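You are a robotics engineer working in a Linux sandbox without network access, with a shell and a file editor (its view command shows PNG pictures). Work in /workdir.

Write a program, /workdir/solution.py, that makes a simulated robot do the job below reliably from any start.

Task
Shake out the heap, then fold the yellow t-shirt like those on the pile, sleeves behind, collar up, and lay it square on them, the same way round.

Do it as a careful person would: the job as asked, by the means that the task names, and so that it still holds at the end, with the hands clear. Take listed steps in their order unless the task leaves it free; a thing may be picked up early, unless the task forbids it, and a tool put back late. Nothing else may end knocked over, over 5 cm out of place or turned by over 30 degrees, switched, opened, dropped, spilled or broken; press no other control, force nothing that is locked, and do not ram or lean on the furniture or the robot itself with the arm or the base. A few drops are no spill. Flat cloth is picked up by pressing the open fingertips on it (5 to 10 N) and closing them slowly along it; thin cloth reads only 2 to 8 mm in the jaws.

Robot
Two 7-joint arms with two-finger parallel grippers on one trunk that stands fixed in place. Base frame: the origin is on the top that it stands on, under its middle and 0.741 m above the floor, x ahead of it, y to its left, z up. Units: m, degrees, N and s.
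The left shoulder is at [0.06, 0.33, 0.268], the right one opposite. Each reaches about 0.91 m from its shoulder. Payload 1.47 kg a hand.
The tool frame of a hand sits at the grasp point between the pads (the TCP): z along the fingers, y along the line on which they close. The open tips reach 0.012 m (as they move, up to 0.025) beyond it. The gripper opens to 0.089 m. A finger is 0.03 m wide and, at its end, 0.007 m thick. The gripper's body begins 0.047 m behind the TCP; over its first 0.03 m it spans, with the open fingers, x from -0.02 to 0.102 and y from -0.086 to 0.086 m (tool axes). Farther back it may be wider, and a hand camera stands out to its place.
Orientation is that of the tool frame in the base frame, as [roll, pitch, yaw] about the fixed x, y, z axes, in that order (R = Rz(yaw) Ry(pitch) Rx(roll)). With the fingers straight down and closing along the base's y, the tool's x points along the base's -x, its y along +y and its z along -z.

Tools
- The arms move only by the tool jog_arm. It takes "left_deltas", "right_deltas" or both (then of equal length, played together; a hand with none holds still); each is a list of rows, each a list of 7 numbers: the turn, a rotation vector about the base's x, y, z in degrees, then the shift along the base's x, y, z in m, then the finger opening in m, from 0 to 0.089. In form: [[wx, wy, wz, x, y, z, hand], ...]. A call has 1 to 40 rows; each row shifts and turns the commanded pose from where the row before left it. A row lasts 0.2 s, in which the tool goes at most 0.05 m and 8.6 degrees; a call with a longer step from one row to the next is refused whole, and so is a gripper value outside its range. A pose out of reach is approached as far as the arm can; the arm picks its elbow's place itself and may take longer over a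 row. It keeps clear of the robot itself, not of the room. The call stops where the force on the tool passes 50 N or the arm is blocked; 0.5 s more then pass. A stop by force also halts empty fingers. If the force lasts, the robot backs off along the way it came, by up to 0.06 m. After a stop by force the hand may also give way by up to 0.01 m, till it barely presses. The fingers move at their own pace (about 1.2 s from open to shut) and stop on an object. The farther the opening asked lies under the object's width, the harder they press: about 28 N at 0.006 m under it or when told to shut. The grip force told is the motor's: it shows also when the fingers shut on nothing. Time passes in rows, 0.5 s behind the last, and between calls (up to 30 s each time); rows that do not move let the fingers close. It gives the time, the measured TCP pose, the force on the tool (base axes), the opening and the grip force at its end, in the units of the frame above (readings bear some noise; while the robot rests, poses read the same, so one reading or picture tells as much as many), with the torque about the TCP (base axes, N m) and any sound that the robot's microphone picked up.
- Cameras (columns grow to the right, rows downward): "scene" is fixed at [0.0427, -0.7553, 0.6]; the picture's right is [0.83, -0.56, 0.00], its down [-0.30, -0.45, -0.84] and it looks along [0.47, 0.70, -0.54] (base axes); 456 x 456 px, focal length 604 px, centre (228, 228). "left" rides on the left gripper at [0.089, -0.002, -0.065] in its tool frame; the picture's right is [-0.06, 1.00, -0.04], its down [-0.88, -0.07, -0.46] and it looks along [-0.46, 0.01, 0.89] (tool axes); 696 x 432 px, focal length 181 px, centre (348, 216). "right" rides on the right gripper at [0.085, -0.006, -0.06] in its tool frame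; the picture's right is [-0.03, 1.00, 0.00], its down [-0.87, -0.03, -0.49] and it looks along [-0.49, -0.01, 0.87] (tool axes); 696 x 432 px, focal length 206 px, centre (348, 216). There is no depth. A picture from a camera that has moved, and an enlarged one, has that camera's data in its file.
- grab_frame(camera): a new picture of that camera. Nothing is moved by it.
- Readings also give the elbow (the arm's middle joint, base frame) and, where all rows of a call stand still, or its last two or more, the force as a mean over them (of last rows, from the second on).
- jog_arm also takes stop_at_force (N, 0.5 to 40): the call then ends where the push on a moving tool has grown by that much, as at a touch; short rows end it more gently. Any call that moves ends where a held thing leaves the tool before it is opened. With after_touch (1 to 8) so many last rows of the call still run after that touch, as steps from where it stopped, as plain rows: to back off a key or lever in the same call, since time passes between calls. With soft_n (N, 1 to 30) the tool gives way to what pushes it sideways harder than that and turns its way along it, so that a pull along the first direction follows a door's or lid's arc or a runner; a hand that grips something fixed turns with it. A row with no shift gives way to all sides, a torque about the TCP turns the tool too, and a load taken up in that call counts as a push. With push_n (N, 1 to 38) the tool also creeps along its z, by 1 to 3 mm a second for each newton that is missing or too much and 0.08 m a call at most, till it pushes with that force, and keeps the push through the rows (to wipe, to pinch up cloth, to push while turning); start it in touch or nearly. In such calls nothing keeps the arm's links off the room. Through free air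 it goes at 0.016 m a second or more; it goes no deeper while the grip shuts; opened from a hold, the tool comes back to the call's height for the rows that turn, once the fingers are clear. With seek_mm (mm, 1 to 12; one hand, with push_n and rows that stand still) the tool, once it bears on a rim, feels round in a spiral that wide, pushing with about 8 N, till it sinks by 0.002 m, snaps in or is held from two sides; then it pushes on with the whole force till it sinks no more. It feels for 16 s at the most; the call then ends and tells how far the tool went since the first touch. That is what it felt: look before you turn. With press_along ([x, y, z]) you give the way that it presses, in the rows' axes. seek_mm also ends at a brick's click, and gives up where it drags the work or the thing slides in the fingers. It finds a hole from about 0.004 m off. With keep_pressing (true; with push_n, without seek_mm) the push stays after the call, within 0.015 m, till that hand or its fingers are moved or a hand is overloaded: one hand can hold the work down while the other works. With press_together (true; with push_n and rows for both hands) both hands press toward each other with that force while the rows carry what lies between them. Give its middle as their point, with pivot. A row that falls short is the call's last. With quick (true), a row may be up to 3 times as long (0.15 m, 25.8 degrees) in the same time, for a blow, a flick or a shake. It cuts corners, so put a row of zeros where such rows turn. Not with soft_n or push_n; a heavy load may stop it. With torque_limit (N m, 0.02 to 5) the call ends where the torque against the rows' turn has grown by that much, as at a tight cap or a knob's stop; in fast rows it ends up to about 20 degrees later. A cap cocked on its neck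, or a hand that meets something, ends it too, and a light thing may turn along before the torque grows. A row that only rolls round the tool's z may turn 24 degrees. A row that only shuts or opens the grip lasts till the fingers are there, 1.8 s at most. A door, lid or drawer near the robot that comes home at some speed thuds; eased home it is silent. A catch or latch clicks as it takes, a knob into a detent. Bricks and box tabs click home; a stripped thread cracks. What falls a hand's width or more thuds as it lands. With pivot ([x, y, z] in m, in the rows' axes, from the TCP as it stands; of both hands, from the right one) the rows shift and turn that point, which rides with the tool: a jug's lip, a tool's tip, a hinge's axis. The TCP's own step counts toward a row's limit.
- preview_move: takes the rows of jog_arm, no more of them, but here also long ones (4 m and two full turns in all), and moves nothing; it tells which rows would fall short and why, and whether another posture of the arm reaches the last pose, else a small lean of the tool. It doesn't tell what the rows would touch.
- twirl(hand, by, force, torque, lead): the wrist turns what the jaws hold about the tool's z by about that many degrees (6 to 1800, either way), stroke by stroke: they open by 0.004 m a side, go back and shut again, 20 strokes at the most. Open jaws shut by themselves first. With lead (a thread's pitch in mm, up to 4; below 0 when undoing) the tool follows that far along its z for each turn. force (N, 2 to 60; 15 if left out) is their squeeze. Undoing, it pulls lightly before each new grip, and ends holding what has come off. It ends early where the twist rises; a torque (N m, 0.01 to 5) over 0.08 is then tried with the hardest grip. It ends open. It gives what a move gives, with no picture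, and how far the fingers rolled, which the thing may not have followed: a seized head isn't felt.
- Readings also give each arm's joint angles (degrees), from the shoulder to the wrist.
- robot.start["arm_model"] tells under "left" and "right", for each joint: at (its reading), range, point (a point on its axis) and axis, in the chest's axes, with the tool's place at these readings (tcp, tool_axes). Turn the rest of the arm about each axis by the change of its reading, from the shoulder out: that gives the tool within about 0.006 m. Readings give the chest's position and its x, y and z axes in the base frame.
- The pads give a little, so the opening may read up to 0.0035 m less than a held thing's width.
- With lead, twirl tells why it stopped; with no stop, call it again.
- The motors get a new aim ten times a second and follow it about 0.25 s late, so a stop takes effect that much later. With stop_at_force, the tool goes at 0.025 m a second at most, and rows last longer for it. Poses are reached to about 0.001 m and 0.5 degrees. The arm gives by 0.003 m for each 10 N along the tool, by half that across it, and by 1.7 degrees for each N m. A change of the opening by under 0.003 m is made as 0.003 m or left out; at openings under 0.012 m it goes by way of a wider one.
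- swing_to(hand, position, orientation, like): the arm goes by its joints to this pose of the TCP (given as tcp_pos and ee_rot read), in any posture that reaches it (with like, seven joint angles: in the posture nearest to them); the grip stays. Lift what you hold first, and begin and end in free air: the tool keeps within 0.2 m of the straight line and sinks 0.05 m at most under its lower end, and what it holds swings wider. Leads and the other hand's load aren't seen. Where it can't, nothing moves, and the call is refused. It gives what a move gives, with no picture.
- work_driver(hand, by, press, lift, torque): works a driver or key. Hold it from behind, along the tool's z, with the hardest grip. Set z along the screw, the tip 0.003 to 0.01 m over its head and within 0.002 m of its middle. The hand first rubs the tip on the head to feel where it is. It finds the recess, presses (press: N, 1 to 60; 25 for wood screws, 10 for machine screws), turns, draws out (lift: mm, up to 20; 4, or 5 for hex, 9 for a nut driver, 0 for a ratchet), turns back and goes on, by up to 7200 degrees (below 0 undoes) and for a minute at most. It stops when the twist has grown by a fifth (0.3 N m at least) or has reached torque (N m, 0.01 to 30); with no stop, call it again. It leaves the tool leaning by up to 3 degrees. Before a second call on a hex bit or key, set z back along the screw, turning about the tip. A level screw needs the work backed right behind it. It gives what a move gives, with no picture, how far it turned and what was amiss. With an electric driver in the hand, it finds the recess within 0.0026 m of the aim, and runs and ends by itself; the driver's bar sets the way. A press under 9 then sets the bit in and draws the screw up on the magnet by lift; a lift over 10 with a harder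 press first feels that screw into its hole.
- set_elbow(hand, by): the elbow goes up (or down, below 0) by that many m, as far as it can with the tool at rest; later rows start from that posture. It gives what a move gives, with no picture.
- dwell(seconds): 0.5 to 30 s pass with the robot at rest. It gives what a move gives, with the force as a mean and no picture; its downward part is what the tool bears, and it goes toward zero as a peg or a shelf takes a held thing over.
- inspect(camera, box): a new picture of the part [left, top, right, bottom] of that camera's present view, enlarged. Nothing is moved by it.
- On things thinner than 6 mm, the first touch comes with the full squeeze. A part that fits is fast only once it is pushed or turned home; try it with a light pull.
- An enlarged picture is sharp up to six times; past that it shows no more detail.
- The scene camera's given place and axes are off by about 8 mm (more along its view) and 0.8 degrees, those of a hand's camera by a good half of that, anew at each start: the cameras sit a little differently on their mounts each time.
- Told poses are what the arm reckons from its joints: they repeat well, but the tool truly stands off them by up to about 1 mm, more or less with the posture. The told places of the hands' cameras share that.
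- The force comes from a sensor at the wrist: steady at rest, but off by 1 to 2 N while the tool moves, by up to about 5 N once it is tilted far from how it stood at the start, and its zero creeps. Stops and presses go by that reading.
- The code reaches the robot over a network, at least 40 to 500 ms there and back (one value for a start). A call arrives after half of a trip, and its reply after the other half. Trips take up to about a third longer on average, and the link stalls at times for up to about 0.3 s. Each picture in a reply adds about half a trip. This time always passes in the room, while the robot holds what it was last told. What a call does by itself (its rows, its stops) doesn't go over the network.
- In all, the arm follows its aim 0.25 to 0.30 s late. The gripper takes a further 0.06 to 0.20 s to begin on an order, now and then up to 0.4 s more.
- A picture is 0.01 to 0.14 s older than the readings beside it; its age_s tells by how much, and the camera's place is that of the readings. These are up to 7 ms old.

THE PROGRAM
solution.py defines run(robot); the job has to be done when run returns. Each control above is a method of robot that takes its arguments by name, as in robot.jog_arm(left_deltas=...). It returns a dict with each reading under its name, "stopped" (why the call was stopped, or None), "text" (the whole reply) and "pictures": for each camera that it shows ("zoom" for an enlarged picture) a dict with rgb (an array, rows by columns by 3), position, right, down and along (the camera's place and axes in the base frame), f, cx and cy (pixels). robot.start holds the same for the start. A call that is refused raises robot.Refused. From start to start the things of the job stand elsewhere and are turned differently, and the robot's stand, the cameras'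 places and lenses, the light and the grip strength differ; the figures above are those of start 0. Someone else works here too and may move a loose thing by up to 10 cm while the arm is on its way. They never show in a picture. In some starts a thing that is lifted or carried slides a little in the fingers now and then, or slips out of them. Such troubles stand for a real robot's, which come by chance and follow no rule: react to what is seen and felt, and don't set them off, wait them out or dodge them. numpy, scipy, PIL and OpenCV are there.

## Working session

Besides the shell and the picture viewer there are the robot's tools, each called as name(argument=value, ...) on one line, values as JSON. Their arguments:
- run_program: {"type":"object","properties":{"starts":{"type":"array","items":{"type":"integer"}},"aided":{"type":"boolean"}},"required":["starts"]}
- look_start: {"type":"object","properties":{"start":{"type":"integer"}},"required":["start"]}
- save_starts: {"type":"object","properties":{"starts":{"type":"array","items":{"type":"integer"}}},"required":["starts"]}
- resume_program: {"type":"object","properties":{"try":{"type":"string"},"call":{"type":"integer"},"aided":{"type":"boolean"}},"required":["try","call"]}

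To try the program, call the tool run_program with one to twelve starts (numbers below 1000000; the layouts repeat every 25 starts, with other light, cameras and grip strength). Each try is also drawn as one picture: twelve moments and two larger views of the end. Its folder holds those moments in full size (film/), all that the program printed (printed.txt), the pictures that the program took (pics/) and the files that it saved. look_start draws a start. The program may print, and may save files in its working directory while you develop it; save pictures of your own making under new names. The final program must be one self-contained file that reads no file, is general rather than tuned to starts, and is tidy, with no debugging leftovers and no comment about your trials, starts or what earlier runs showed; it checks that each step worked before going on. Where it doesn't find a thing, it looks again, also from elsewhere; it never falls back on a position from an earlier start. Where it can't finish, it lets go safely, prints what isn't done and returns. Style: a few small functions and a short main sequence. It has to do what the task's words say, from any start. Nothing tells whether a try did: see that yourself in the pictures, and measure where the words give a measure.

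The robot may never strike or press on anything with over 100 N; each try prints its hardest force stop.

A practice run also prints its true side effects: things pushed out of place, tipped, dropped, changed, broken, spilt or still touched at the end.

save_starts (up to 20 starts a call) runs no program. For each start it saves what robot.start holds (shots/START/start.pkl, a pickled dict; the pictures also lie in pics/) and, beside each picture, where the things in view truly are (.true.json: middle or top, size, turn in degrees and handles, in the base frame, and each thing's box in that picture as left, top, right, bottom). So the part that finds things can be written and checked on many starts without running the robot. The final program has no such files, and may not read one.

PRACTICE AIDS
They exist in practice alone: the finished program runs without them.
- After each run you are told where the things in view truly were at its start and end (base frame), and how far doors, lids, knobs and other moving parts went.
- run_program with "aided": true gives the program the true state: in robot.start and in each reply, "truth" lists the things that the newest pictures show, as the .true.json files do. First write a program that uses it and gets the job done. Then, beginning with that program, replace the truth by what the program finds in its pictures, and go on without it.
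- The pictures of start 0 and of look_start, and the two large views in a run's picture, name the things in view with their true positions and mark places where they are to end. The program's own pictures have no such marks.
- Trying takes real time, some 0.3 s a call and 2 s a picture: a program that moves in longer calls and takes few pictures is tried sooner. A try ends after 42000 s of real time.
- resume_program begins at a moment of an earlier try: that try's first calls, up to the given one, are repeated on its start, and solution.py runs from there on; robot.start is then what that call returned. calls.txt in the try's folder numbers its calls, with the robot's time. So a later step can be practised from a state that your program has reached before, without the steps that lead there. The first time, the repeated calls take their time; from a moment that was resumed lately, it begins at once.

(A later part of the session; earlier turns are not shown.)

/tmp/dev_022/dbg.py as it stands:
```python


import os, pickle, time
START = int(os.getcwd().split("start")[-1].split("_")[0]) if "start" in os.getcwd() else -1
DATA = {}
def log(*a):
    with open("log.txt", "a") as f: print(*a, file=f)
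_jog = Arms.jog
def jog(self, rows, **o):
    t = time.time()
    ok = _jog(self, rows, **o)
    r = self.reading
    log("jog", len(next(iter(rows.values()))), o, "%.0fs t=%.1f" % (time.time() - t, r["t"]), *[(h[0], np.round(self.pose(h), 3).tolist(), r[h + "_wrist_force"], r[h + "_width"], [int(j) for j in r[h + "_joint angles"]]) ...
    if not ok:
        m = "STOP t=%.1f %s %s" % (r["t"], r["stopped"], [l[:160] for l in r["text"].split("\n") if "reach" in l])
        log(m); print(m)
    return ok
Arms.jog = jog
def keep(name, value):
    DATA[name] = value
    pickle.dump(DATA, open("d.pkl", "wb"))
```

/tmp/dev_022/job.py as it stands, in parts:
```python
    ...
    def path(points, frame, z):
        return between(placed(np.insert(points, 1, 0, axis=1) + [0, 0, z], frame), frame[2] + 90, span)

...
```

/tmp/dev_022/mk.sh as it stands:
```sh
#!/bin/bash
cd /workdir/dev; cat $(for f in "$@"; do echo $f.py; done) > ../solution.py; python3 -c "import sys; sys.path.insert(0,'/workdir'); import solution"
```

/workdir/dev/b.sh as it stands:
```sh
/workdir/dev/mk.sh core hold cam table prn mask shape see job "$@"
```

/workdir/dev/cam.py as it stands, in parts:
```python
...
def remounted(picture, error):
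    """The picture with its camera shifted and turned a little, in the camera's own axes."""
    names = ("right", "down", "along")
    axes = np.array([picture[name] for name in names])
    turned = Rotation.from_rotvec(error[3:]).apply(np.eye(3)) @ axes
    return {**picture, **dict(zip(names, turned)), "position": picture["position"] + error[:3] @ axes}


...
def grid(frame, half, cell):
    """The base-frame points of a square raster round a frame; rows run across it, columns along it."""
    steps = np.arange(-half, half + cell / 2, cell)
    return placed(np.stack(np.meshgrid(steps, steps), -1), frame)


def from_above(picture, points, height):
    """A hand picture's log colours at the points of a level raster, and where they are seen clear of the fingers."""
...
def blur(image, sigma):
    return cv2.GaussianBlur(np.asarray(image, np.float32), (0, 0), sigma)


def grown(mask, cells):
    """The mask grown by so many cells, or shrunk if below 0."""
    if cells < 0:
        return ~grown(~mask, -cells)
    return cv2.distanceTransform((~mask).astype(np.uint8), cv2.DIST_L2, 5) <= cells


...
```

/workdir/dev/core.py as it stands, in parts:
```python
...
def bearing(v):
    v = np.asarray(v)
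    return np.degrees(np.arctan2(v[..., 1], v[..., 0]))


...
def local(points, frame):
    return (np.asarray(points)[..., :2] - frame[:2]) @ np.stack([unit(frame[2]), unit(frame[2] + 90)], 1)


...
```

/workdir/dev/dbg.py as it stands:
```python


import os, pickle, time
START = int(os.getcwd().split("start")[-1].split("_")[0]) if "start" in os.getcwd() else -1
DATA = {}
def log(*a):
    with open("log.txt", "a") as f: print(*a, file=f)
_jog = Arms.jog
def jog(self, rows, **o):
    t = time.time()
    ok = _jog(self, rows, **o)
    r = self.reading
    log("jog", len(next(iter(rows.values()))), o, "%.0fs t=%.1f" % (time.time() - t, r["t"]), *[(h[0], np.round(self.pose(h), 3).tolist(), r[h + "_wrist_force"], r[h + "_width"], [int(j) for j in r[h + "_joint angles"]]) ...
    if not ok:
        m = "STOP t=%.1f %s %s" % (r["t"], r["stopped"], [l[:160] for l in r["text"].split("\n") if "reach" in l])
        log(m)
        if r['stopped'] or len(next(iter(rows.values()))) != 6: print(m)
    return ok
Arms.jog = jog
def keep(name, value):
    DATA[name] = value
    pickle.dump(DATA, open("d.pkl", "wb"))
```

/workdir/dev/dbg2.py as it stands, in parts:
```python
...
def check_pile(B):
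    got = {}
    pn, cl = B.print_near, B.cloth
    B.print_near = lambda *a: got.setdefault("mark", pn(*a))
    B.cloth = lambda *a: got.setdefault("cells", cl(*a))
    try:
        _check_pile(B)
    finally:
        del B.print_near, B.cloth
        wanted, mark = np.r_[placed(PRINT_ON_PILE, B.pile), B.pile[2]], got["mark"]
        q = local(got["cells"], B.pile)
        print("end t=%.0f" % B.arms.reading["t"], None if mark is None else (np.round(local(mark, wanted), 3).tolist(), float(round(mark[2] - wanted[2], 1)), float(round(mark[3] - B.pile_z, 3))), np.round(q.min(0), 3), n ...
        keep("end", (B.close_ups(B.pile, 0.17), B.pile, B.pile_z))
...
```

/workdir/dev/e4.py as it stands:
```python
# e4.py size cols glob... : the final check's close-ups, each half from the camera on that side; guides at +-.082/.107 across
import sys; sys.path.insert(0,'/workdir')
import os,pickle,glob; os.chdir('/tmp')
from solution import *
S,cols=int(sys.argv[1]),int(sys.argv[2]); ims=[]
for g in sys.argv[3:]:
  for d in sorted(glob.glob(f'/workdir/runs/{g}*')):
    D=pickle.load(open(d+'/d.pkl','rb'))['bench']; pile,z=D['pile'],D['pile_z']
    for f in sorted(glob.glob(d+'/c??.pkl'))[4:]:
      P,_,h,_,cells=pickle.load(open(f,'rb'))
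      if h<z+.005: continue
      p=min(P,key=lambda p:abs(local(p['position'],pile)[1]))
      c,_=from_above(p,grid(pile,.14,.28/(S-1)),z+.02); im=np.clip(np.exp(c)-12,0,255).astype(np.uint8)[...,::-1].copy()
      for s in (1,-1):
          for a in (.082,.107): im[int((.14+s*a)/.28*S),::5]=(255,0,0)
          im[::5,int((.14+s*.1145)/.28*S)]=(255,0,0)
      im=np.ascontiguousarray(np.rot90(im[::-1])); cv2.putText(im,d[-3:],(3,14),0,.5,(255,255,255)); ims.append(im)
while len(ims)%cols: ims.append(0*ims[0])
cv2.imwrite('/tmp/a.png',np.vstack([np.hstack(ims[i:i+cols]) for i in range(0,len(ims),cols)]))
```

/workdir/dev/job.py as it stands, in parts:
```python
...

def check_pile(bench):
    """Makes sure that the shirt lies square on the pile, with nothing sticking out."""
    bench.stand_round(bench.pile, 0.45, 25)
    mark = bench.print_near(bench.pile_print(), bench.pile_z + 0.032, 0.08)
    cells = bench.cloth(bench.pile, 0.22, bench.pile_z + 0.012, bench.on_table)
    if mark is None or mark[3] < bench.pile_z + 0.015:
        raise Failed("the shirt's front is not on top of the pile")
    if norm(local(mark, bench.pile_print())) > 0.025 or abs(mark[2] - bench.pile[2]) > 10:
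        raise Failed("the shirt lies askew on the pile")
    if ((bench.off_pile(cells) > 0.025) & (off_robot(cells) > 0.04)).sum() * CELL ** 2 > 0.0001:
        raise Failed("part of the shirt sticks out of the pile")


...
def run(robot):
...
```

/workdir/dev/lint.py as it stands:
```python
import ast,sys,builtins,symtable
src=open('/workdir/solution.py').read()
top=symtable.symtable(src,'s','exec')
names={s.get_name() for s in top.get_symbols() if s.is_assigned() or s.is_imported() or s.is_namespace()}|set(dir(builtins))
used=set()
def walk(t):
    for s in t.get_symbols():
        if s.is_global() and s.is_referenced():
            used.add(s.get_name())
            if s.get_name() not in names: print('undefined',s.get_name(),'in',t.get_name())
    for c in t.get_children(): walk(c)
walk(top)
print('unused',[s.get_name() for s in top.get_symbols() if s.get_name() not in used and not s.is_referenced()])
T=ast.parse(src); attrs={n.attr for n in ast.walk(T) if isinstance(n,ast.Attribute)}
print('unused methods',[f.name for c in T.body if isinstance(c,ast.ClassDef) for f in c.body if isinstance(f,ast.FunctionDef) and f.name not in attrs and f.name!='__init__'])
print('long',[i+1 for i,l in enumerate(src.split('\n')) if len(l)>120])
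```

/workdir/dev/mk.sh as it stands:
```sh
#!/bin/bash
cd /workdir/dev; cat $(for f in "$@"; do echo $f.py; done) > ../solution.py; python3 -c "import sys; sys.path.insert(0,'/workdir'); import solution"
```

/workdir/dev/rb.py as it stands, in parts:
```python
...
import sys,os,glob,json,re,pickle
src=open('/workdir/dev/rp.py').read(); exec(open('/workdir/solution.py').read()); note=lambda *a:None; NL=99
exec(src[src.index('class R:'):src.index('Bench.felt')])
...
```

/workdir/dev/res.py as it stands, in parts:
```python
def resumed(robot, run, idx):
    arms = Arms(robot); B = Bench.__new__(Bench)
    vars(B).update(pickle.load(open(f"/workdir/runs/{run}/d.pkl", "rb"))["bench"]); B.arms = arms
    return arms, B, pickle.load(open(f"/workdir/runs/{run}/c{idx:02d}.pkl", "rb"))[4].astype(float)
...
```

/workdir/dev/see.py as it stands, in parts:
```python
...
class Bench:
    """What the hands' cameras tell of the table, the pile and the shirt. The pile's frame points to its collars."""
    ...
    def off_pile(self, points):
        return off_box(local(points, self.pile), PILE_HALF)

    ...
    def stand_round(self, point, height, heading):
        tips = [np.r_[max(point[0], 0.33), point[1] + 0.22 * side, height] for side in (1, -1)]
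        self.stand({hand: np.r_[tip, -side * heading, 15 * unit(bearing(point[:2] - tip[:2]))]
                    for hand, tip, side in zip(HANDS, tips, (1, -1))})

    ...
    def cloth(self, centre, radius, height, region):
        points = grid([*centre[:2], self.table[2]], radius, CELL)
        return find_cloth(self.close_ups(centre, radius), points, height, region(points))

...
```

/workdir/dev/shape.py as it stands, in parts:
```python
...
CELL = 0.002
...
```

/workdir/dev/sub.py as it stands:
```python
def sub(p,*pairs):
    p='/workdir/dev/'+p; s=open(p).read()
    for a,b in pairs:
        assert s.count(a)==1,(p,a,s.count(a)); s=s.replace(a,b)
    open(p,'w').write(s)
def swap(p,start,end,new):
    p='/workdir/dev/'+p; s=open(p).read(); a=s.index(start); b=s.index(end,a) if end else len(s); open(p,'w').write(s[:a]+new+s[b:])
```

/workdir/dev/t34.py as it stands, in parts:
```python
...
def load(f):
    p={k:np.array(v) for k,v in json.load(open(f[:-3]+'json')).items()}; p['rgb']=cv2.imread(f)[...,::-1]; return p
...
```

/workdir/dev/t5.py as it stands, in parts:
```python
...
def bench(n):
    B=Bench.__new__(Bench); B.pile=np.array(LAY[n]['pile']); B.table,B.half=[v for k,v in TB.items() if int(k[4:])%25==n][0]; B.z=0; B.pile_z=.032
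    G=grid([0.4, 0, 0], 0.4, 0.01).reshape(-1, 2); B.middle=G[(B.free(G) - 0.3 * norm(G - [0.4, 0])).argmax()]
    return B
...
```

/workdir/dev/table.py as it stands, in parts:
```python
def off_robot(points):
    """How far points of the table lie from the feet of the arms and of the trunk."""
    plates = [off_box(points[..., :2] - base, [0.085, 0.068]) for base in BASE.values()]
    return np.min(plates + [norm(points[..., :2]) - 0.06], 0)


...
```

```bash
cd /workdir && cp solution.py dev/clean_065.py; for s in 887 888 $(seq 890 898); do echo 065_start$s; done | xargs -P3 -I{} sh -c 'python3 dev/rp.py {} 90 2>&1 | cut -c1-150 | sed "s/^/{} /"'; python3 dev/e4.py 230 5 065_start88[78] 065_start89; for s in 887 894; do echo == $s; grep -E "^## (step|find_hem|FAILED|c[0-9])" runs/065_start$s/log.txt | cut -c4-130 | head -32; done
```

```text
065_start887 out of step pics/114_left.png
065_start887 OVER
065_start888 end t=0 ([0.008, -0.005], -2.5, 0.033) [-0.122 -0.11 ] [0.117 0.107]
065_start890 end t=0 ([0.005, -0.001], 0.1, 0.03) [-0.116 -0.102] [0.112 0.098]
065_start891 end t=0 ([0.017, 0.004], 0.9, 0.04) [-0.12 -0.1 ] [0.116 0.1  ]
065_start892 out of step pics/092_zoom.png
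065_start892 OVER
065_start893 end t=0 ([0.009, -0.009], -1.6, 0.038) [-0.117 -0.093] [0.119 0.096]
065_start895 end t=0 ([0.002, -0.0], 2.7, 0.034) [-0.116 -0.102] [0.112 0.097]
065_start896 end t=0 ([0.007, 0.003], -1.8, 0.037) [-0.12  -0.094] [0.114 0.092]
065_start897 end t=0 ([-0.004, -0.0], -0.2, 0.035) [-0.125 -0.106] [0.109 0.094]
065_start898 end t=0 ([0.008, -0.014], 0.0, 0.035) [-0.126 -0.097] [0.118 0.116]
065_start894 end t=0 ([0.003, 0.005], -1.6, 0.033) [-0.155 -0.198] [0.104 0.102]
065_start894 FAILED t=0 part of the shirt sticks out of the pile
065_start894 FAILED t=0 a side does not fold behind
065_start894 out of step pics/480_zoom.png
065_start894 OVER
== 887
c00 0.029 0.426
c01 0.029 0.136
find_hem None
step open_out {}
c02 0.087 0.428
c03 0.087 0.314
find_hem [0.388, -0.021, 287.0] [[0.159, 0.155, 0.171], [-0.154, -0.15, -0.183]] [0.267, 0.267]
step lay_by_hem {}
== 894
c00 0.031 0.439
c01 0.031 0.131
find_hem None
step open_out {}
c02 0.094 0.448
c03 0.094 0.329
find_hem [0.417, -0.013, 281.0] [[0.154, 0.157, 0.164], [-0.158, -0.159, -0.182]] [0.273, 0.274]
step lay_by_hem {}
c04 0.14 0.491
c05 0.14 0.383
find_hem [0.578, -0.302, 138.5] [[0.159, 0.158, 0.159], [-0.159, -0.159, -0.155]] [0.419, 0.423]
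step fold_side {}
c06 0.105 0.466
c07 0.106 0.334
step fold_side {}
c08 0.071 0.467
step lay_on_pile {}
c09 0.042 0.201
FAILED part of the shirt sticks out of the pile
step fetch {}
c10 0.032 0.435
c11 0.033 0.167
find_hem None
step open_out {}
c12 0.068 0.457
c13 0.07 0.315
find_hem None
step open_out {}
c14 0.113 0.49
c15 0.112 0.349
find_hem [0.568, -0.084, 221.0] [[0.148, 0.182, 0.143], [-0.162, -0.134, -0.156]] [0.318, 0.378]
step lay_by_hem {}
```

View /tmp/a.png

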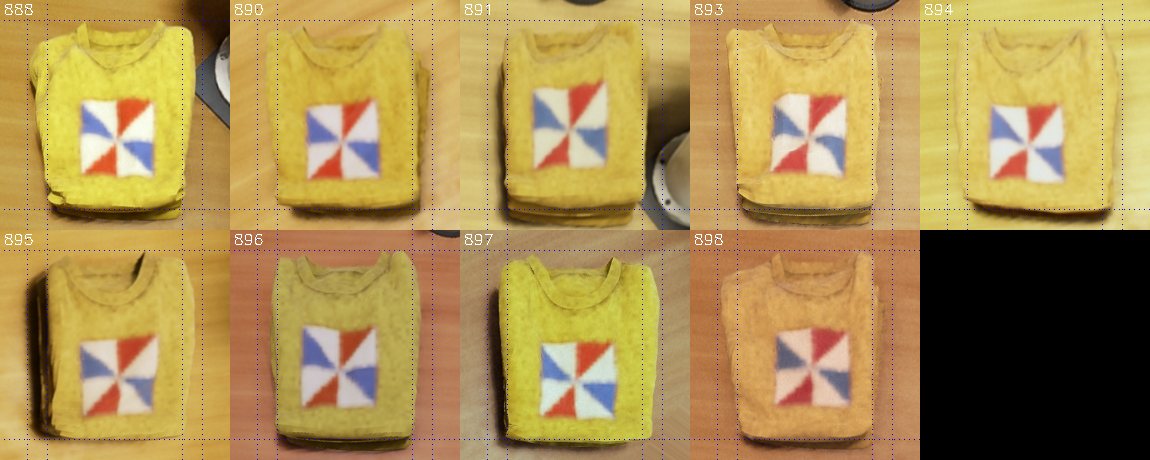

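```bash
cd /workdir && python3 -c "
import cv2
cv2.imwrite('/tmp/b.png',cv2.resize(cv2.imread('runs/065_start894/v_c09.png'),None,fx=2,fy=2))"; sed -n 62,125p runs/065_start887/calls.txt | cut -c1-150; grep -E "^## (step|find_hem|FAILED|c[0-9])" runs/065_start894/log.txt | cut -c4-130 | tail -n +33
```

```text
62 100.2 s jog_arm
63 103.6 s jog_arm
64 104.1 s grab_frame
65 104.7 s grab_frame
66 105.4 s inspect
67 106.1 s inspect
68 107.1 s inspect
69 107.8 s inspect
70 109.0 s inspect
71 109.6 s inspect
72 116.4 s jog_arm
73 118.9 s swing_to
74 120.9 s jog_arm
75 123.4 s jog_arm
76 125.0 s jog_arm
77 126.8 s jog_arm
78 128.8 s jog_arm
79 133.1 s jog_arm
80 135.4 s jog_arm
81 137.7 s jog_arm
82 143.1 s jog_arm
83 145.4 s jog_arm
84 147.7 s jog_arm
85 149.2 s swing_to
86 149.8 s grab_frame
87 150.5 s grab_frame
88 151.2 s inspect
89 151.8 s inspect
90 156.1 s jog_arm
91 156.6 s grab_frame
92 157.2 s grab_frame
93 157.9 s inspect
94 158.5 s inspect
95 159.4 s inspect
96 160.1 s inspect
97 161.1 s inspect
98 161.8 s inspect
99 167.2 s jog_arm
100 170.0 s swing_to
101 172.4 s swing_to
102 174.4 s jog_arm
103 176.9 s jog_arm
104 178.6 s jog_arm
105 181.0 s jog_arm
106 183.9 s jog_arm
107 187.7 s jog_arm
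108 189.3 s jog_arm
109 191.0 s jog_arm
110 192.8 s jog_arm
111 194.6 s jog_arm
112 197.3 s jog_arm
113 201.8 s jog_arm
114 203.5 s jog_arm
115 209.2 s jog_arm
116 211.5 s jog_arm
117 214.8 s jog_arm
118 218.0 s swing_to
119 218.4 s grab_frame
120 219.1 s grab_frame
121 219.8 s inspect
122 220.5 s inspect
123 221.4 s inspect
124 222.1 s inspect
125 223.2 s inspect
c16 0.12 0.45
c17 0.119 0.4
find_hem [0.587, -0.315, 149.5] [[0.148, 0.156, 0.176], [-0.166, -0.114, -0.143]] [0.442, 0.38]
step lay_by_hem {'turn_over': True}
c18 0.101 0.467
find_hem [0.308, 0.021, -71.0] [[0.168, 0.148, 0.162], [-0.144, -0.18, -0.171]] [0.332, 0.322]
step lay_by_hem {}
c19 0.129 0.466
c20 0.13 0.347
find_hem [0.587, -0.3, 136.5] [[0.166, 0.16, 0.196], [-0.148, -0.191, -0.189]] [0.405, 0.342]
find_hem [0.238, -0.131, 347.5] [[0.155, 0.151, 0.151], [-0.144, -0.156, -0.167]] [0.403, 0.406]
step lay_by_hem {}
c21 0.104 0.351
c22 0.106 0.265
find_hem [0.326, 0.011, -71.0] [[0.153, 0.151, 0.143], [-0.144, -0.158, -0.167]] [0.324, 0.331]
step lay_by_hem {}
c23 0.139 0.353
c24 0.139 0.334
find_hem [0.575, -0.3, 141.5] [[0.156, 0.155, 0.153], [-0.153, -0.156, -0.167]] [0.413, 0.414]
step fold_side {}
c25 0.1 0.414
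c26 0.1 0.317
step fold_side {}
c27 0.1 0.469
c28 0.1 0.341
c29 0.073 0.42
FAILED a side does not fold behind
step fetch {}
```

View /tmp/b.png

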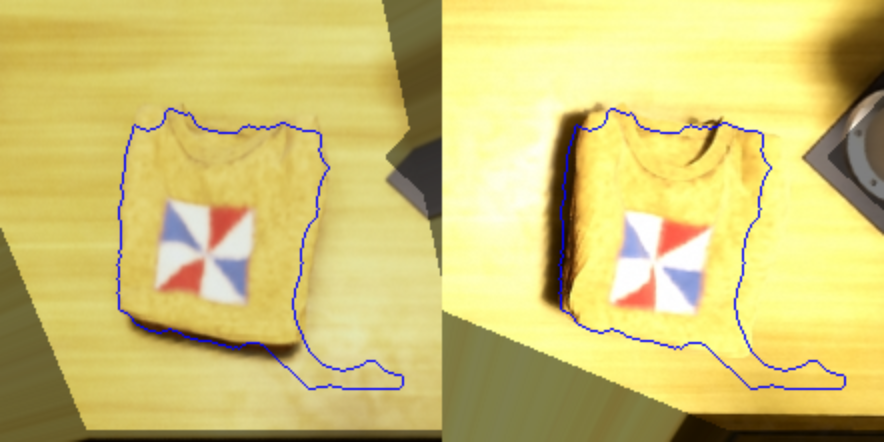

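View /workdir/runs/065_start887/film.png

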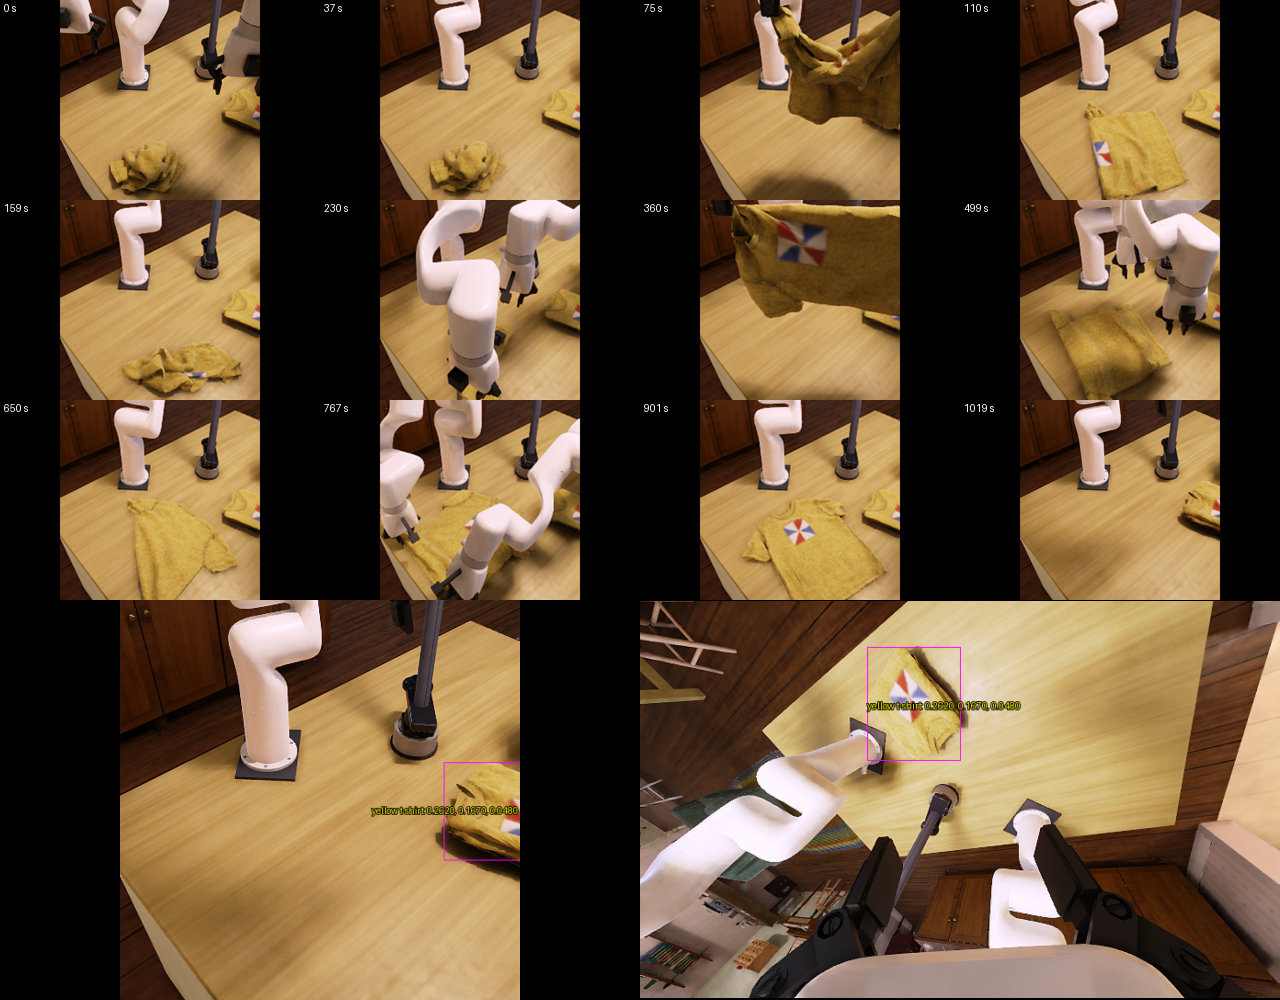

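```bash
cd /workdir && cat > dev/e5.py <<'E'
# e5.py size cols run... : last two close-ups of a clean run, each half from the camera across from it (no side wall); guides at +-.082/.107, +-.1145
import sys; sys.path.insert(0,'/workdir/dev')
import os,pickle,glob,json; os.chdir('/tmp')
import clean_065 as M
from clean_065 import *
M.past_fingers=lambda *a:True
S,cols=int(sys.argv[1]),int(sys.argv[2]); ims=[]
for g in sys.argv[3:]:
  for d in sorted(glob.glob(f'/workdir/runs/{g}*')):
    D=pickle.load(open(d+'/d.pkl','rb'))['bench']; pile,z=D['pile'],D['pile_z']
    for f in sorted(glob.glob(d+'/pics/*zoom.png'),key=lambda f:int(os.path.basename(f).split('_')[0]))[-2:]:
      p={k:np.array(v) for k,v in json.load(open(f[:-3]+'json')).items()}; p['rgb']=cv2.imread(f)[...,::-1]; p=remounted(p,D['errors'][len(ims)%2])
      c,_=from_above(p,grid(pile,.15,.3/(S-1)),z+.024); im=np.clip(np.exp(c)-12,0,255).astype(np.uint8)[...,::-1].copy()
      for s in (1,-1):
          for a in (.082,.107): im[int((.15+s*a)/.3*S),::5]=(255,0,0)
          im[::5,int((.15+s*.1145)/.3*S)]=(255,0,0)
      im=np.ascontiguousarray(np.rot90(im[::-1])); cv2.putText(im,d[-3:],(3,14),0,.5,(255,255,255)); ims.append(im)
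while len(ims)%cols: ims.append(0*ims[0])
cv2.imwrite('/tmp/a.png',np.vstack([np.hstack(ims[i:i+cols]) for i in range(0,len(ims),cols)]))
E
python3 dev/e5.py 280 4 065_start887 065_start892 065_start894 065_start898
```

```text
(no output)
```

View /tmp/a.png

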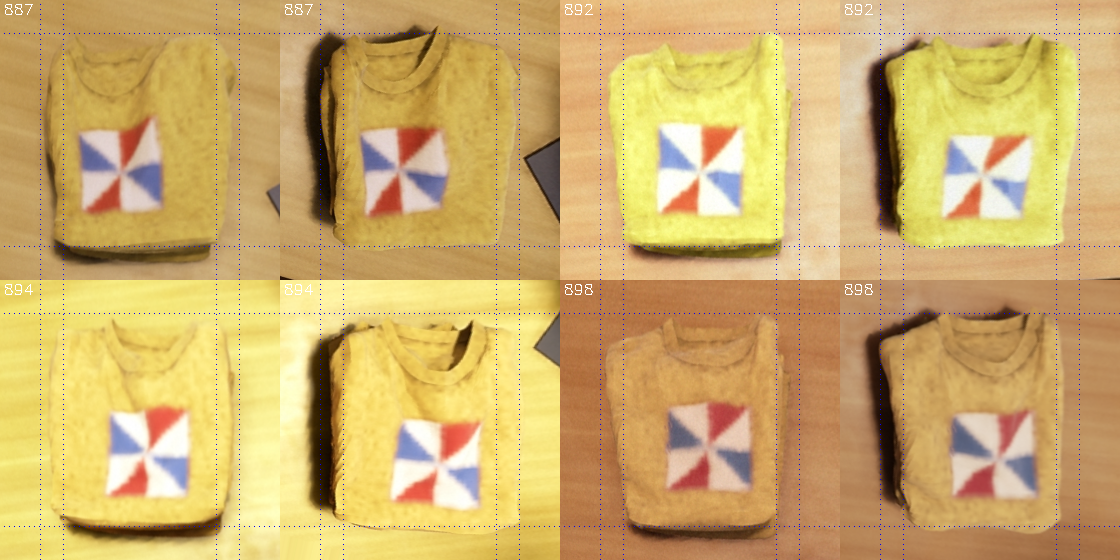

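```bash
cd /workdir && cat dev/res.py; grep -E "^## (file|step|FAILED|c09)" runs/065_start894/log.txt | grep -B8 -m1 FAILED; sed -n 140,158p runs/065_start894/calls.txt | tr '\n' ';'; cat > solution.py <<'E'
def run(robot):
    print(robot.start["stopped"]); print(robot.start["text"][:1500])
E
```

```text
def resumed(robot, run, idx):
    arms = Arms(robot); B = Bench.__new__(Bench)
    vars(B).update(pickle.load(open(f"/workdir/runs/{run}/d.pkl", "rb"))["bench"]); B.arms = arms
    return arms, B, pickle.load(open(f"/workdir/runs/{run}/c{idx:02d}.pkl", "rb"))[4].astype(float)
def truth(B):
    T = B.arms.robot.grab_frame(camera="right").get("truth")
    if not T: return
    T = T["things"] if isinstance(T, dict) else T
    s = [t for t in T if "yellow" in t["name"]][0]
    print("true", *[(k, np.round(local(np.array(s[k]), B.pile), 3).tolist()) for k in ("centre", "corners", "own_corners", "neck")], s["top_z"])
def snap(arms, name):
    ims = [arms.robot.inspect(camera=h, box=[148, 110, 548, 360])["pictures"]["zoom"]["rgb"] for h in HANDS]
    cv2.imwrite(name + ".png", np.hstack(ims)[..., ::-1])
import json
def params():
    q = json.load(open("/workdir/dev/queue.json")); json.dump(q[1:], open("/workdir/dev/queue.json", "w")); print(q[0]); return q[0]
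SHOTS = []
def scene(arms, point, radius=0.19):
    p = arms.robot.grab_frame(camera="scene")["pictures"]["scene"] if not SHOTS else scene.p
    scene.p = p
    c = project(p, point); r = min(radius * p["f"] / norm(np.subtract(point, p["position"])), 227); c = np.clip(c, r, 455 - r)
    SHOTS.append(arms.robot.inspect(camera="scene", box=[int(v) for v in (*(c - r), *(c + r))])["pictures"]["zoom"]["rgb"])
    cv2.imwrite("side.png", np.hstack([cv2.resize(s, (380, 380)) for s in SHOTS])[..., ::-1])
LOW = []
def side_views(B):
    tip = placed([-0.02, 0.27], B.pile); to = bearing(B.pile[:2] - tip)
    poses = {"right": np.r_[tip, 0.16, to + 180, 30 * unit(to)]}
    B.arms.travel(poses); B.arms.move({h: p - [0, 0, .1, 0, 0, 0] for h, p in poses.items()})
    p = B.arms.robot.grab_frame(camera="right")["pictures"]["right"]; c = project(p, at_height(B.pile, 0.05))
    LOW.append(B.arms.robot.inspect(camera="right", box=[int(v) for v in (*(c - [100, 62]), *(c + [100, 62]))])["pictures"]["zoom"]["rgb"][::-1, ::-1, ::-1])
    cv2.imwrite("low.png", np.hstack(LOW))
def extents(B):
    """true extents of the yellow shirt in the pile frame, from truth boxes seen along each edge's vertical plane"""
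    A, out, ims = B.arms, [], []
    for hand, cam, head, axis, sign in (("right", (-0.13, 0.1), 180, 1, 1), ("left", (-0.13, -0.1), 180, 1, -1), ("right", (-0.115, 0.13), 90, 0, -1), ("right", (0.11, 0.13), 90, 0, 1)):
        poses = dict(SURVEYS[1]); h = B.pile[2] + head
        poses[hand] = np.r_[placed(cam, B.pile) - 0.087 * unit(h), 0.25, h, 0, 0]
        if room({k: p[:3] for k, p in poses.items()}) < 0.03: out.append(np.nan); continue
        A.opening.update(dict.fromkeys(HANDS, OPEN)); A.travel(poses)
        r = A.robot.grab_frame(camera=hand); p = remounted(r["pictures"][hand], B.errors[HANDS.index(hand)])
        T = r.get("truth")
        z = remounted(A.robot.inspect(camera=hand, box=box_round(p, B.pile, 0.16))["pictures"]["zoom"], B.errors[HANDS.index(hand)]); z["tcp"] = A.tcp(hand)
        im = np.clip(np.exp(from_above(z, grid(B.pile, .15, .001), B.pile_z + .02)[0]) - 12, 0, 255).astype(np.uint8)[..., ::-1].copy()
        for k in ((95, 110), (115, 130))[1 - axis]:
            if axis: im[150 + sign * k, ::4] = (255, 0, 0)
            else: im[::4, 150 + sign * k] = (255, 0, 0)
        ims.append(np.rot90(im[::-1]))
        if not T: continue
        T = T["things"] if isinstance(T, dict) else T
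        b = [t for t in T if "yellow" in t["name"]][0]["box"]; b = b[hand] if isinstance(b, dict) else b
        row = project(p, at_height(placed([0.06 * axis, 0], B.pile), B.pile_z + 0.015))[1]
        out.append(sign * max(sign * local(on_level(p, np.array([[b[0], row], [b[2], row]]), B.pile_z + 0.015), B.pile)[:, axis]))
        note("cam", local(p["position"], B.pile), b)
    cv2.imwrite("edges.png", np.hstack(ims)); print("ext", np.round(out, 3))
def truth2(B):
    T = B.arms.robot.grab_frame(camera="right").get("truth")
    if not T: return
    T = T["things"] if isinstance(T, dict) else T
    s = [t for t in T if "yellow" in t["name"]][0]
    print("mm", *[k + " " + str(np.round(1000 * local(np.array(s[k]), B.pile)).astype(int).tolist()).replace(" ", "") for k in ("centre", "corners", "own_corners", "neck")], "top", round(s["top_z"] - B.pile_z, 3))
def top_view(B):
    A = B.arms; h = azimuth("right", B.pile); poses = dict(SURVEYS[1]); poses["left"] = np.r_[0.25, 0.58, 0.45, 50, 0, 0]
    poses["right"] = np.r_[placed([0.04, 0], B.pile) - 0.06 * unit(h), 0.42, h, 15 * unit(h)]
    B.stand(poses); p = B.close_ups(B.pile, 0.16)[1]; keep("top", (p, B.pile, B.pile_z))
## step lay_on_pile {}
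## file pics/179_left.png
## file pics/180_right.png
## file pics/181_zoom.png
## file pics/182_zoom.png
## file pics/183_zoom.png
## file pics/184_zoom.png
## c09 0.042 0.201
## FAILED part of the shirt sticks out of the pile
140 204.7 s jog_arm;141 206.7 s jog_arm;142 210.7 s jog_arm;143 212.9 s swing_to;144 214.4 s jog_arm;145 220.1 s jog_arm;146 221.8 s jog_arm;147 223.6 s jog_arm;148 225.3 s swing_to;149 226.9 s swing_to;150 227.0 s grab_frame;151 227.2 s grab_frame;152 227.5 s inspect;153 227.7 s inspect;154 228.2 s inspect;155 228.4 s inspect;156 230.6 s jog_arm;157 232.1 s jog_arm;158 233.0 s swing_to;
```

resume_program(try="065_start887", call=79)

```text
start 887: the program ran to its end; ended at 133 s after 0 calls; force stops 0; side effects: child tee is still touched; picture: runs/066_start887/film.png
truly, at the start (base frame, m): yellow t-shirt middle [0.508, -0.228, 0.025], its own corners (two of the hem, then the upper outer ends) [[0.436, -0.196, -0.005], [0.504, -0.222, -0.005], [0.507, -0.338, -0.006], [0.495, -0.134, -0.006]], the middle of its top edge [0.572, -0.286, -0.001], 21% lying open; folded t-shirt middle [0.258, 0.159, 0.025], turned 150.0 degrees; folded t-shirt middle [0.255, 0.159, 0.003], turned 147.0 degrees
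truly, at the end (base frame, m): yellow t-shirt middle [0.526, -0.245, 0.161], its own corners (two of the hem, then the upper outer ends) [[0.519, -0.239, 0.446], [0.604, -0.21, 0.174], [0.594, -0.224, -0.001], [0.498, -0.303, 0.119]], the middle of its top edge [0.502, -0.228, -0.001], 15% lying open
stopped in row 17 (left hand): the held thing left the tool; the commanded pose is now the measured one
t: 133.1
left_tcp_pos: [0.4246, 0.0335, 0.4662]
left_ee_rot: [-179.2, 0.3, -70.5]
left_wrist_force: [0.2, 0.0, 0.1]
left_moment: [0.02, 0.01, 0.0]
left_width: 0.0
left_gripper_force: 16.1
left_joint angles: [41.8, 5.3, -2.5, 70.7, -0.6, 103.8, -31.3]
left_elbow: [0.1209, 0.279, 0.5552]
right_tcp_pos: [0.5183, -0.2396, 0.4668]
right_ee_rot: [179.9, 0.0, 94.1]
right_wrist_force: [0.2, 0.1, -1.3]
right_moment: [-0.03, 0.01, 0.02]
right_width: 0.0024
right_gripper_force: 23.0
right_joint angles: [14.0, 4.8, -3.1, 71.3, 0.3, 103.8, -83.2]
right_elbow: [0.135, -0.314, 0.5559]
left joints allow a turn about the tool's z of: [140.0, -200.0]
right joints allow a turn about the tool's z of: [260.0, -90.0]
chest position: [0.0001, -0.0, 0.268]
chest axes: [[1.0, -0.0001, 0.0], [0.0001, 1.0, 0.0], [0.0, 0.0, 1.0]]
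stopped in row 17 (left hand): the held thing left the tool; the commanded pose is now the measured one
```

```bash
cd /workdir && cp dev/clean_065.py solution.py
```

```text
(no output)
```

```bash
cd /workdir && python3 - <<'E'
import sys; sys.path.insert(0,'/workdir/dev')
from sub import *
sub('job.py',('def check_pile(bench):\n','''def sticks_out(bench, height):
    """Whether hands at this height see cloth beside the pile."""
    bench.stand_round(bench.pile, height, 25)
    cells = bench.cloth(bench.pile, 0.2, bench.pile_z + 0.012, bench.on_table)
    return ((bench.off_pile(cells) > 0.025) & (off_robot(cells) > 0.04)).sum() * CELL ** 2 > 0.0001


def check_pile(bench):
'''),
("    cells = bench.cloth(bench.pile, 0.22, bench.pile_z + 0.012, bench.on_table)\n",""),
("    if ((bench.off_pile(cells) > 0.025) & (off_robot(cells) > 0.04)).sum() * CELL ** 2 > 0.0001:\n","    if sticks_out(bench, 0.45) and sticks_out(bench, 0.33):\n"),
("bench.cloth(bench.pile, 0.2, ","bench.cloth(bench.pile, 0.22, "))
E
cat > dev/x17.py <<'E'
def run(robot):
    arms, B, _ = resumed(robot, "065_start894", 0)
    B.stand_round(B.pile, 0.45, 25)
    for h in (0.45, 0.33, 0.25): print(h, sticks_out(B, h))
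    check_pile(B); print("passed")
E
dev/b.sh; python3 dev/smoke.py 058_start775 | tail -1; python3 dev/lint.py; dev/b.sh dbg dbg2 res x17
```

```text
smoke done [5]
unused ['run']
unused methods []
long []
```

resume_program(try="065_start894", call=149)

```text
start 894: the program crashed; ended at 245 s after 38 calls; force stops 0; side effects: none; picture: runs/067_start894/film.png
truly, at the start (base frame, m): yellow t-shirt middle [0.529, -0.239, 0.028], its own corners (two of the hem, then the upper outer ends) [[0.495, -0.167, -0.003], [0.53, -0.231, -0.003], [0.455, -0.321, -0.003], [0.58, -0.16, -0.003]], the middle of its top edge [0.539, -0.325, 0.001], 21% lying open; folded t-shirt middle [0.305, 0.181, 0.027], turned 126.0 degrees; folded t-shirt middle [0.297, 0.194, 0.006], turned 123.0 degrees
truly, at the end (base frame, m): yellow t-shirt middle [0.312, 0.192, 0.052], its own corners (two of the hem, then the upper outer ends) [[0.265, 0.086, 0.045], [0.223, 0.174, 0.052], [0.284, 0.152, 0.051], [0.262, 0.183, 0.065]], the middle of its top edge [0.227, 0.123, 0.039], 28% lying open; folded t-shirt middle [0.305, 0.181, 0.027], turned 126.0 degrees; folded t-shirt middle [0.297, 0.194, 0.006], turned 123.0 degrees
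0.45 False
0.33 False
0.25 True
end t=244 ([0.003, 0.005], -1.5, 0.032) [-0.134 -0.23 ] [0.109 0.101]
Traceback (most recent call last):
  File "solution.py", line 1282, in run
    check_pile(B); print("passed")
    ~~~~~~~~~~^^^
  File "solution.py", line 1188, in check_pile
    _check_pile(B)
    ~~~~~~~~~~~^^^
  File "solution.py", line 1096, in check_pile
    raise Failed("part of the shirt sticks out of the pile")
<run_path>.Failed: part of the shirt sticks out of the pile
```

```bash
cd /workdir && cp dev/clean_065.py solution.py; python3 -c "
import cv2,glob,numpy as np
d=sorted(glob.glob('runs/*_start894'))[-1]
cv2.imwrite('/tmp/a.png',np.hstack([cv2.imread(f) for f in sorted(glob.glob(d+'/v_c*.png'))[:3]]))"
```

```text
(no output)
```

View /tmp/a.png

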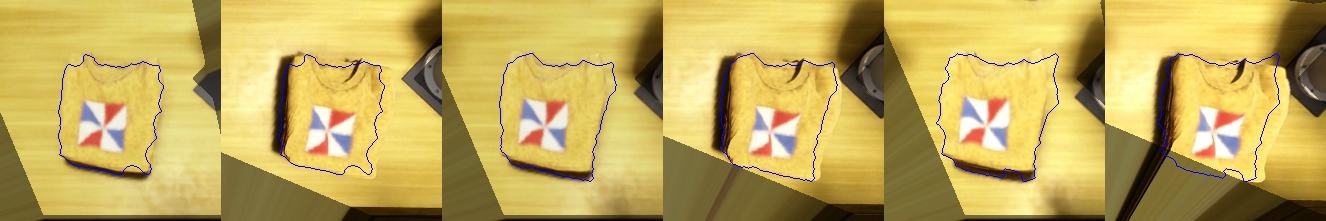

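```bash
cd /workdir && cat > dev/t39.py <<'E'
# overhang measures on all saved final checks
import sys; sys.path.insert(0,'/workdir/dev')
import os,pickle,glob; os.chdir('/tmp')
from clean_065 import *
rows=[];ims=[]
for d in sorted(glob.glob('/workdir/runs/0[4-6]*')):
    try: D=pickle.load(open((d if '067' not in d else d.replace('067','065'))+'/d.pkl','rb'))['bench']
    except Exception: continue
    B=Bench.__new__(Bench); vars(B).update(D)
    for f in sorted(glob.glob(d+'/c??.pkl')):
        P,cs,h,reg,cells=pickle.load(open(f,'rb'))
        if h<B.pile_z+.005 or not len(cells): continue
        cells=cells.astype(float); F=np.r_[(cs[1]+cs[2])/2,bearing(cs[1]-cs[0])]; pts=grid(F,.22,CELL)
        views,seen=zip(*[from_above(p,pts,h) for p in P]); clear=[grown(s&(reg>.003),-4) for s in seen]
        rough=blur(sum(map(roughness,views,clear))/np.maximum(np.sum(clear,0),1),3)
        ij=np.round((local(cells,F)+.22)/CELL).astype(int); out=(B.off_pile(cells)>.025)&(off_robot(cells)>.04)
        r=rough[ij[:,1],ij[:,0]]
        rows.append((round(out.sum()*.04,1),round((out&(r>.6)).sum()*.04,1),round(B.off_pile(cells[off_robot(cells)>.04]).max(),3),f[14:-4]))
rows.sort(reverse=True); print(len(rows))
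for r in rows[:14]: print(*r)
for r in rows[:6]: ims.append(cv2.imread('/workdir/runs/'+r[3].replace('/c','/v_c')+'.png'))
cv2.imwrite('/tmp/a.png',np.vstack([np.hstack(ims[:3]),np.hstack(ims[3:])]))
E
python3 dev/t39.py
```

```text
134
117.4 17.4 0.137 067_start894/c03
41.2 41.2 0.082 051_start652/c22
19.6 19.6 0.109 065_start894/c09
3.2 3.2 0.032 050_start583/c07
2.2 2.2 0.031 041_start541/c09
1.9 1.9 0.032 051_start652/c07
1.2 1.1 0.031 067_start894/c02
0.9 0.9 0.029 058_start778/c43
0.9 0.9 0.028 041_start541/c08
0.3 0.3 0.027 050_start582/c12
0.2 0.2 0.027 067_start894/c04
0.2 0.2 0.026 067_start894/c01
0.1 0.1 0.026 050_start585/c07
0.0 0.0 0.024 050_start598/c12
```

View /tmp/a.png

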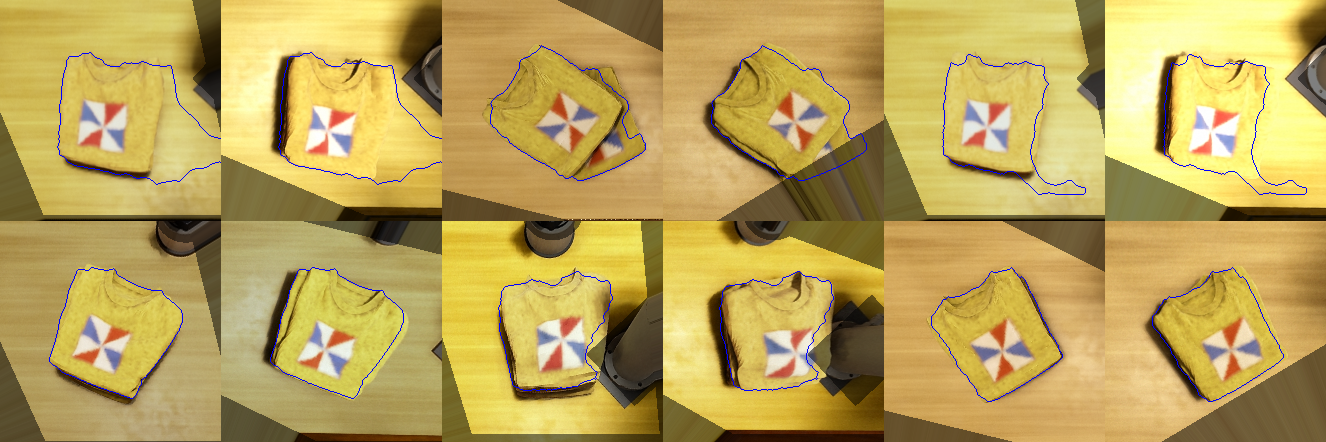

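```bash
cd /workdir && python3 - <<'E'
import sys; sys.path.insert(0,'/workdir/dev')
from sub import *
sub('job.py',('''def sticks_out(bench, height):
    """Whether hands at this height see cloth beside the pile."""
    bench.stand_round(bench.pile, height, 25)
''','''def sticks_out(bench, heading):
    """Whether cloth is seen beside the pile, with the cameras at this heading."""
    bench.stand_round(bench.pile, 0.45, heading)
'''),
("    if sticks_out(bench, 0.45) and sticks_out(bench, 0.33):\n","    if sticks_out(bench, 25) and sticks_out(bench, 140):   # from one place, sheen can pass for cloth\n"))
sub('dbg2.py',('B.cloth = lambda *a: got.setdefault("cells", cl(*a))','B.cloth = lambda *a: got.update(cells=cl(*a)) or got["cells"]'))
E
cat > dev/x17.py <<'E'
def run(robot):
    arms, B, _ = resumed(robot, "065_start894", 0)
    for h in (25, 140, 25, 140, 25, 140): print(h, sticks_out(B, h))
    check_pile(B); print("passed")
E
dev/b.sh; python3 dev/smoke.py 058_start775 | tail -1; python3 dev/lint.py; dev/b.sh dbg dbg2 res x17
```

```text
smoke done [5]
unused ['run']
unused methods []
long []
```

resume_program(try="065_start894", call=149)

```text
start 894: the program ran to its end; ended at 255 s after 46 calls; force stops 0; side effects: none; picture: runs/068_start894/film.png
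truly, at the start (base frame, m): yellow t-shirt middle [0.529, -0.239, 0.028], its own corners (two of the hem, then the upper outer ends) [[0.495, -0.167, -0.003], [0.53, -0.231, -0.003], [0.455, -0.321, -0.003], [0.58, -0.16, -0.003]], the middle of its top edge [0.539, -0.325, 0.001], 21% lying open; folded t-shirt middle [0.305, 0.181, 0.027], turned 126.0 degrees; folded t-shirt middle [0.297, 0.194, 0.006], turned 123.0 degrees
truly, at the end (base frame, m): yellow t-shirt middle [0.312, 0.192, 0.052], its own corners (two of the hem, then the upper outer ends) [[0.265, 0.086, 0.045], [0.223, 0.174, 0.052], [0.284, 0.152, 0.051], [0.262, 0.183, 0.065]], the middle of its top edge [0.227, 0.123, 0.039], 28% lying open
25 False
140 False
25 False
140 False
25 False
140 False
end t=253 ([0.003, 0.005], -1.5, 0.033) [-0.127 -0.118] [0.116 0.101]
passed
```

```bash
cd /workdir && dev/b.sh; python3 -c "
import cv2,glob,numpy as np
d=sorted(glob.glob('runs/*_start894'))[-1]
I=[cv2.imread(f) for f in sorted(glob.glob(d+'/v_c*.png'))[:6]]
cv2.imwrite('/tmp/a.png',np.vstack([np.hstack(I[0::2]),np.hstack(I[1::2])]))"
```

```text
(no output)
```

View /tmp/a.png

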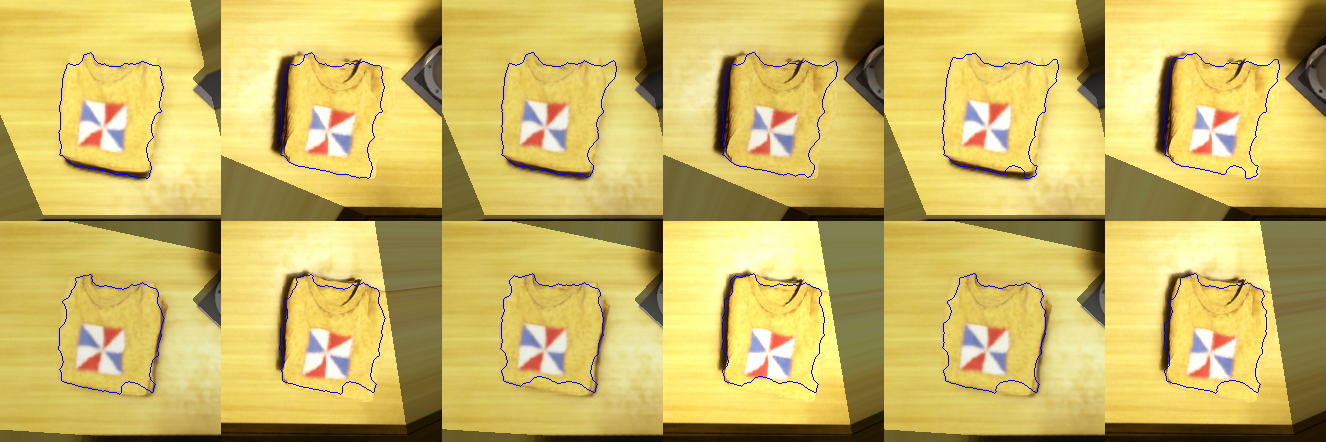

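```bash
cd /workdir && diff solution.py dev/clean_065.py; cp solution.py dev/clean_069.py
```

```text
1080,1086d1079
< def sticks_out(bench, heading):
<     """Whether cloth is seen beside the pile, with the cameras at this heading."""
<     bench.stand_round(bench.pile, 0.45, heading)
<     cells = bench.cloth(bench.pile, 0.22, bench.pile_z + 0.012, bench.on_table)
<     return ((bench.off_pile(cells) > 0.025) & (off_robot(cells) > 0.04)).sum() * CELL ** 2 > 0.0001
< 
< 
1090a1084
>     cells = bench.cloth(bench.pile, 0.22, bench.pile_z + 0.012, bench.on_table)
1095c1089
<     if sticks_out(bench, 25) and sticks_out(bench, 140):   # from one place, sheen can pass for cloth
---
>     if ((bench.off_pile(cells) > 0.025) & (off_robot(cells) > 0.04)).sum() * CELL ** 2 > 0.0001:
```

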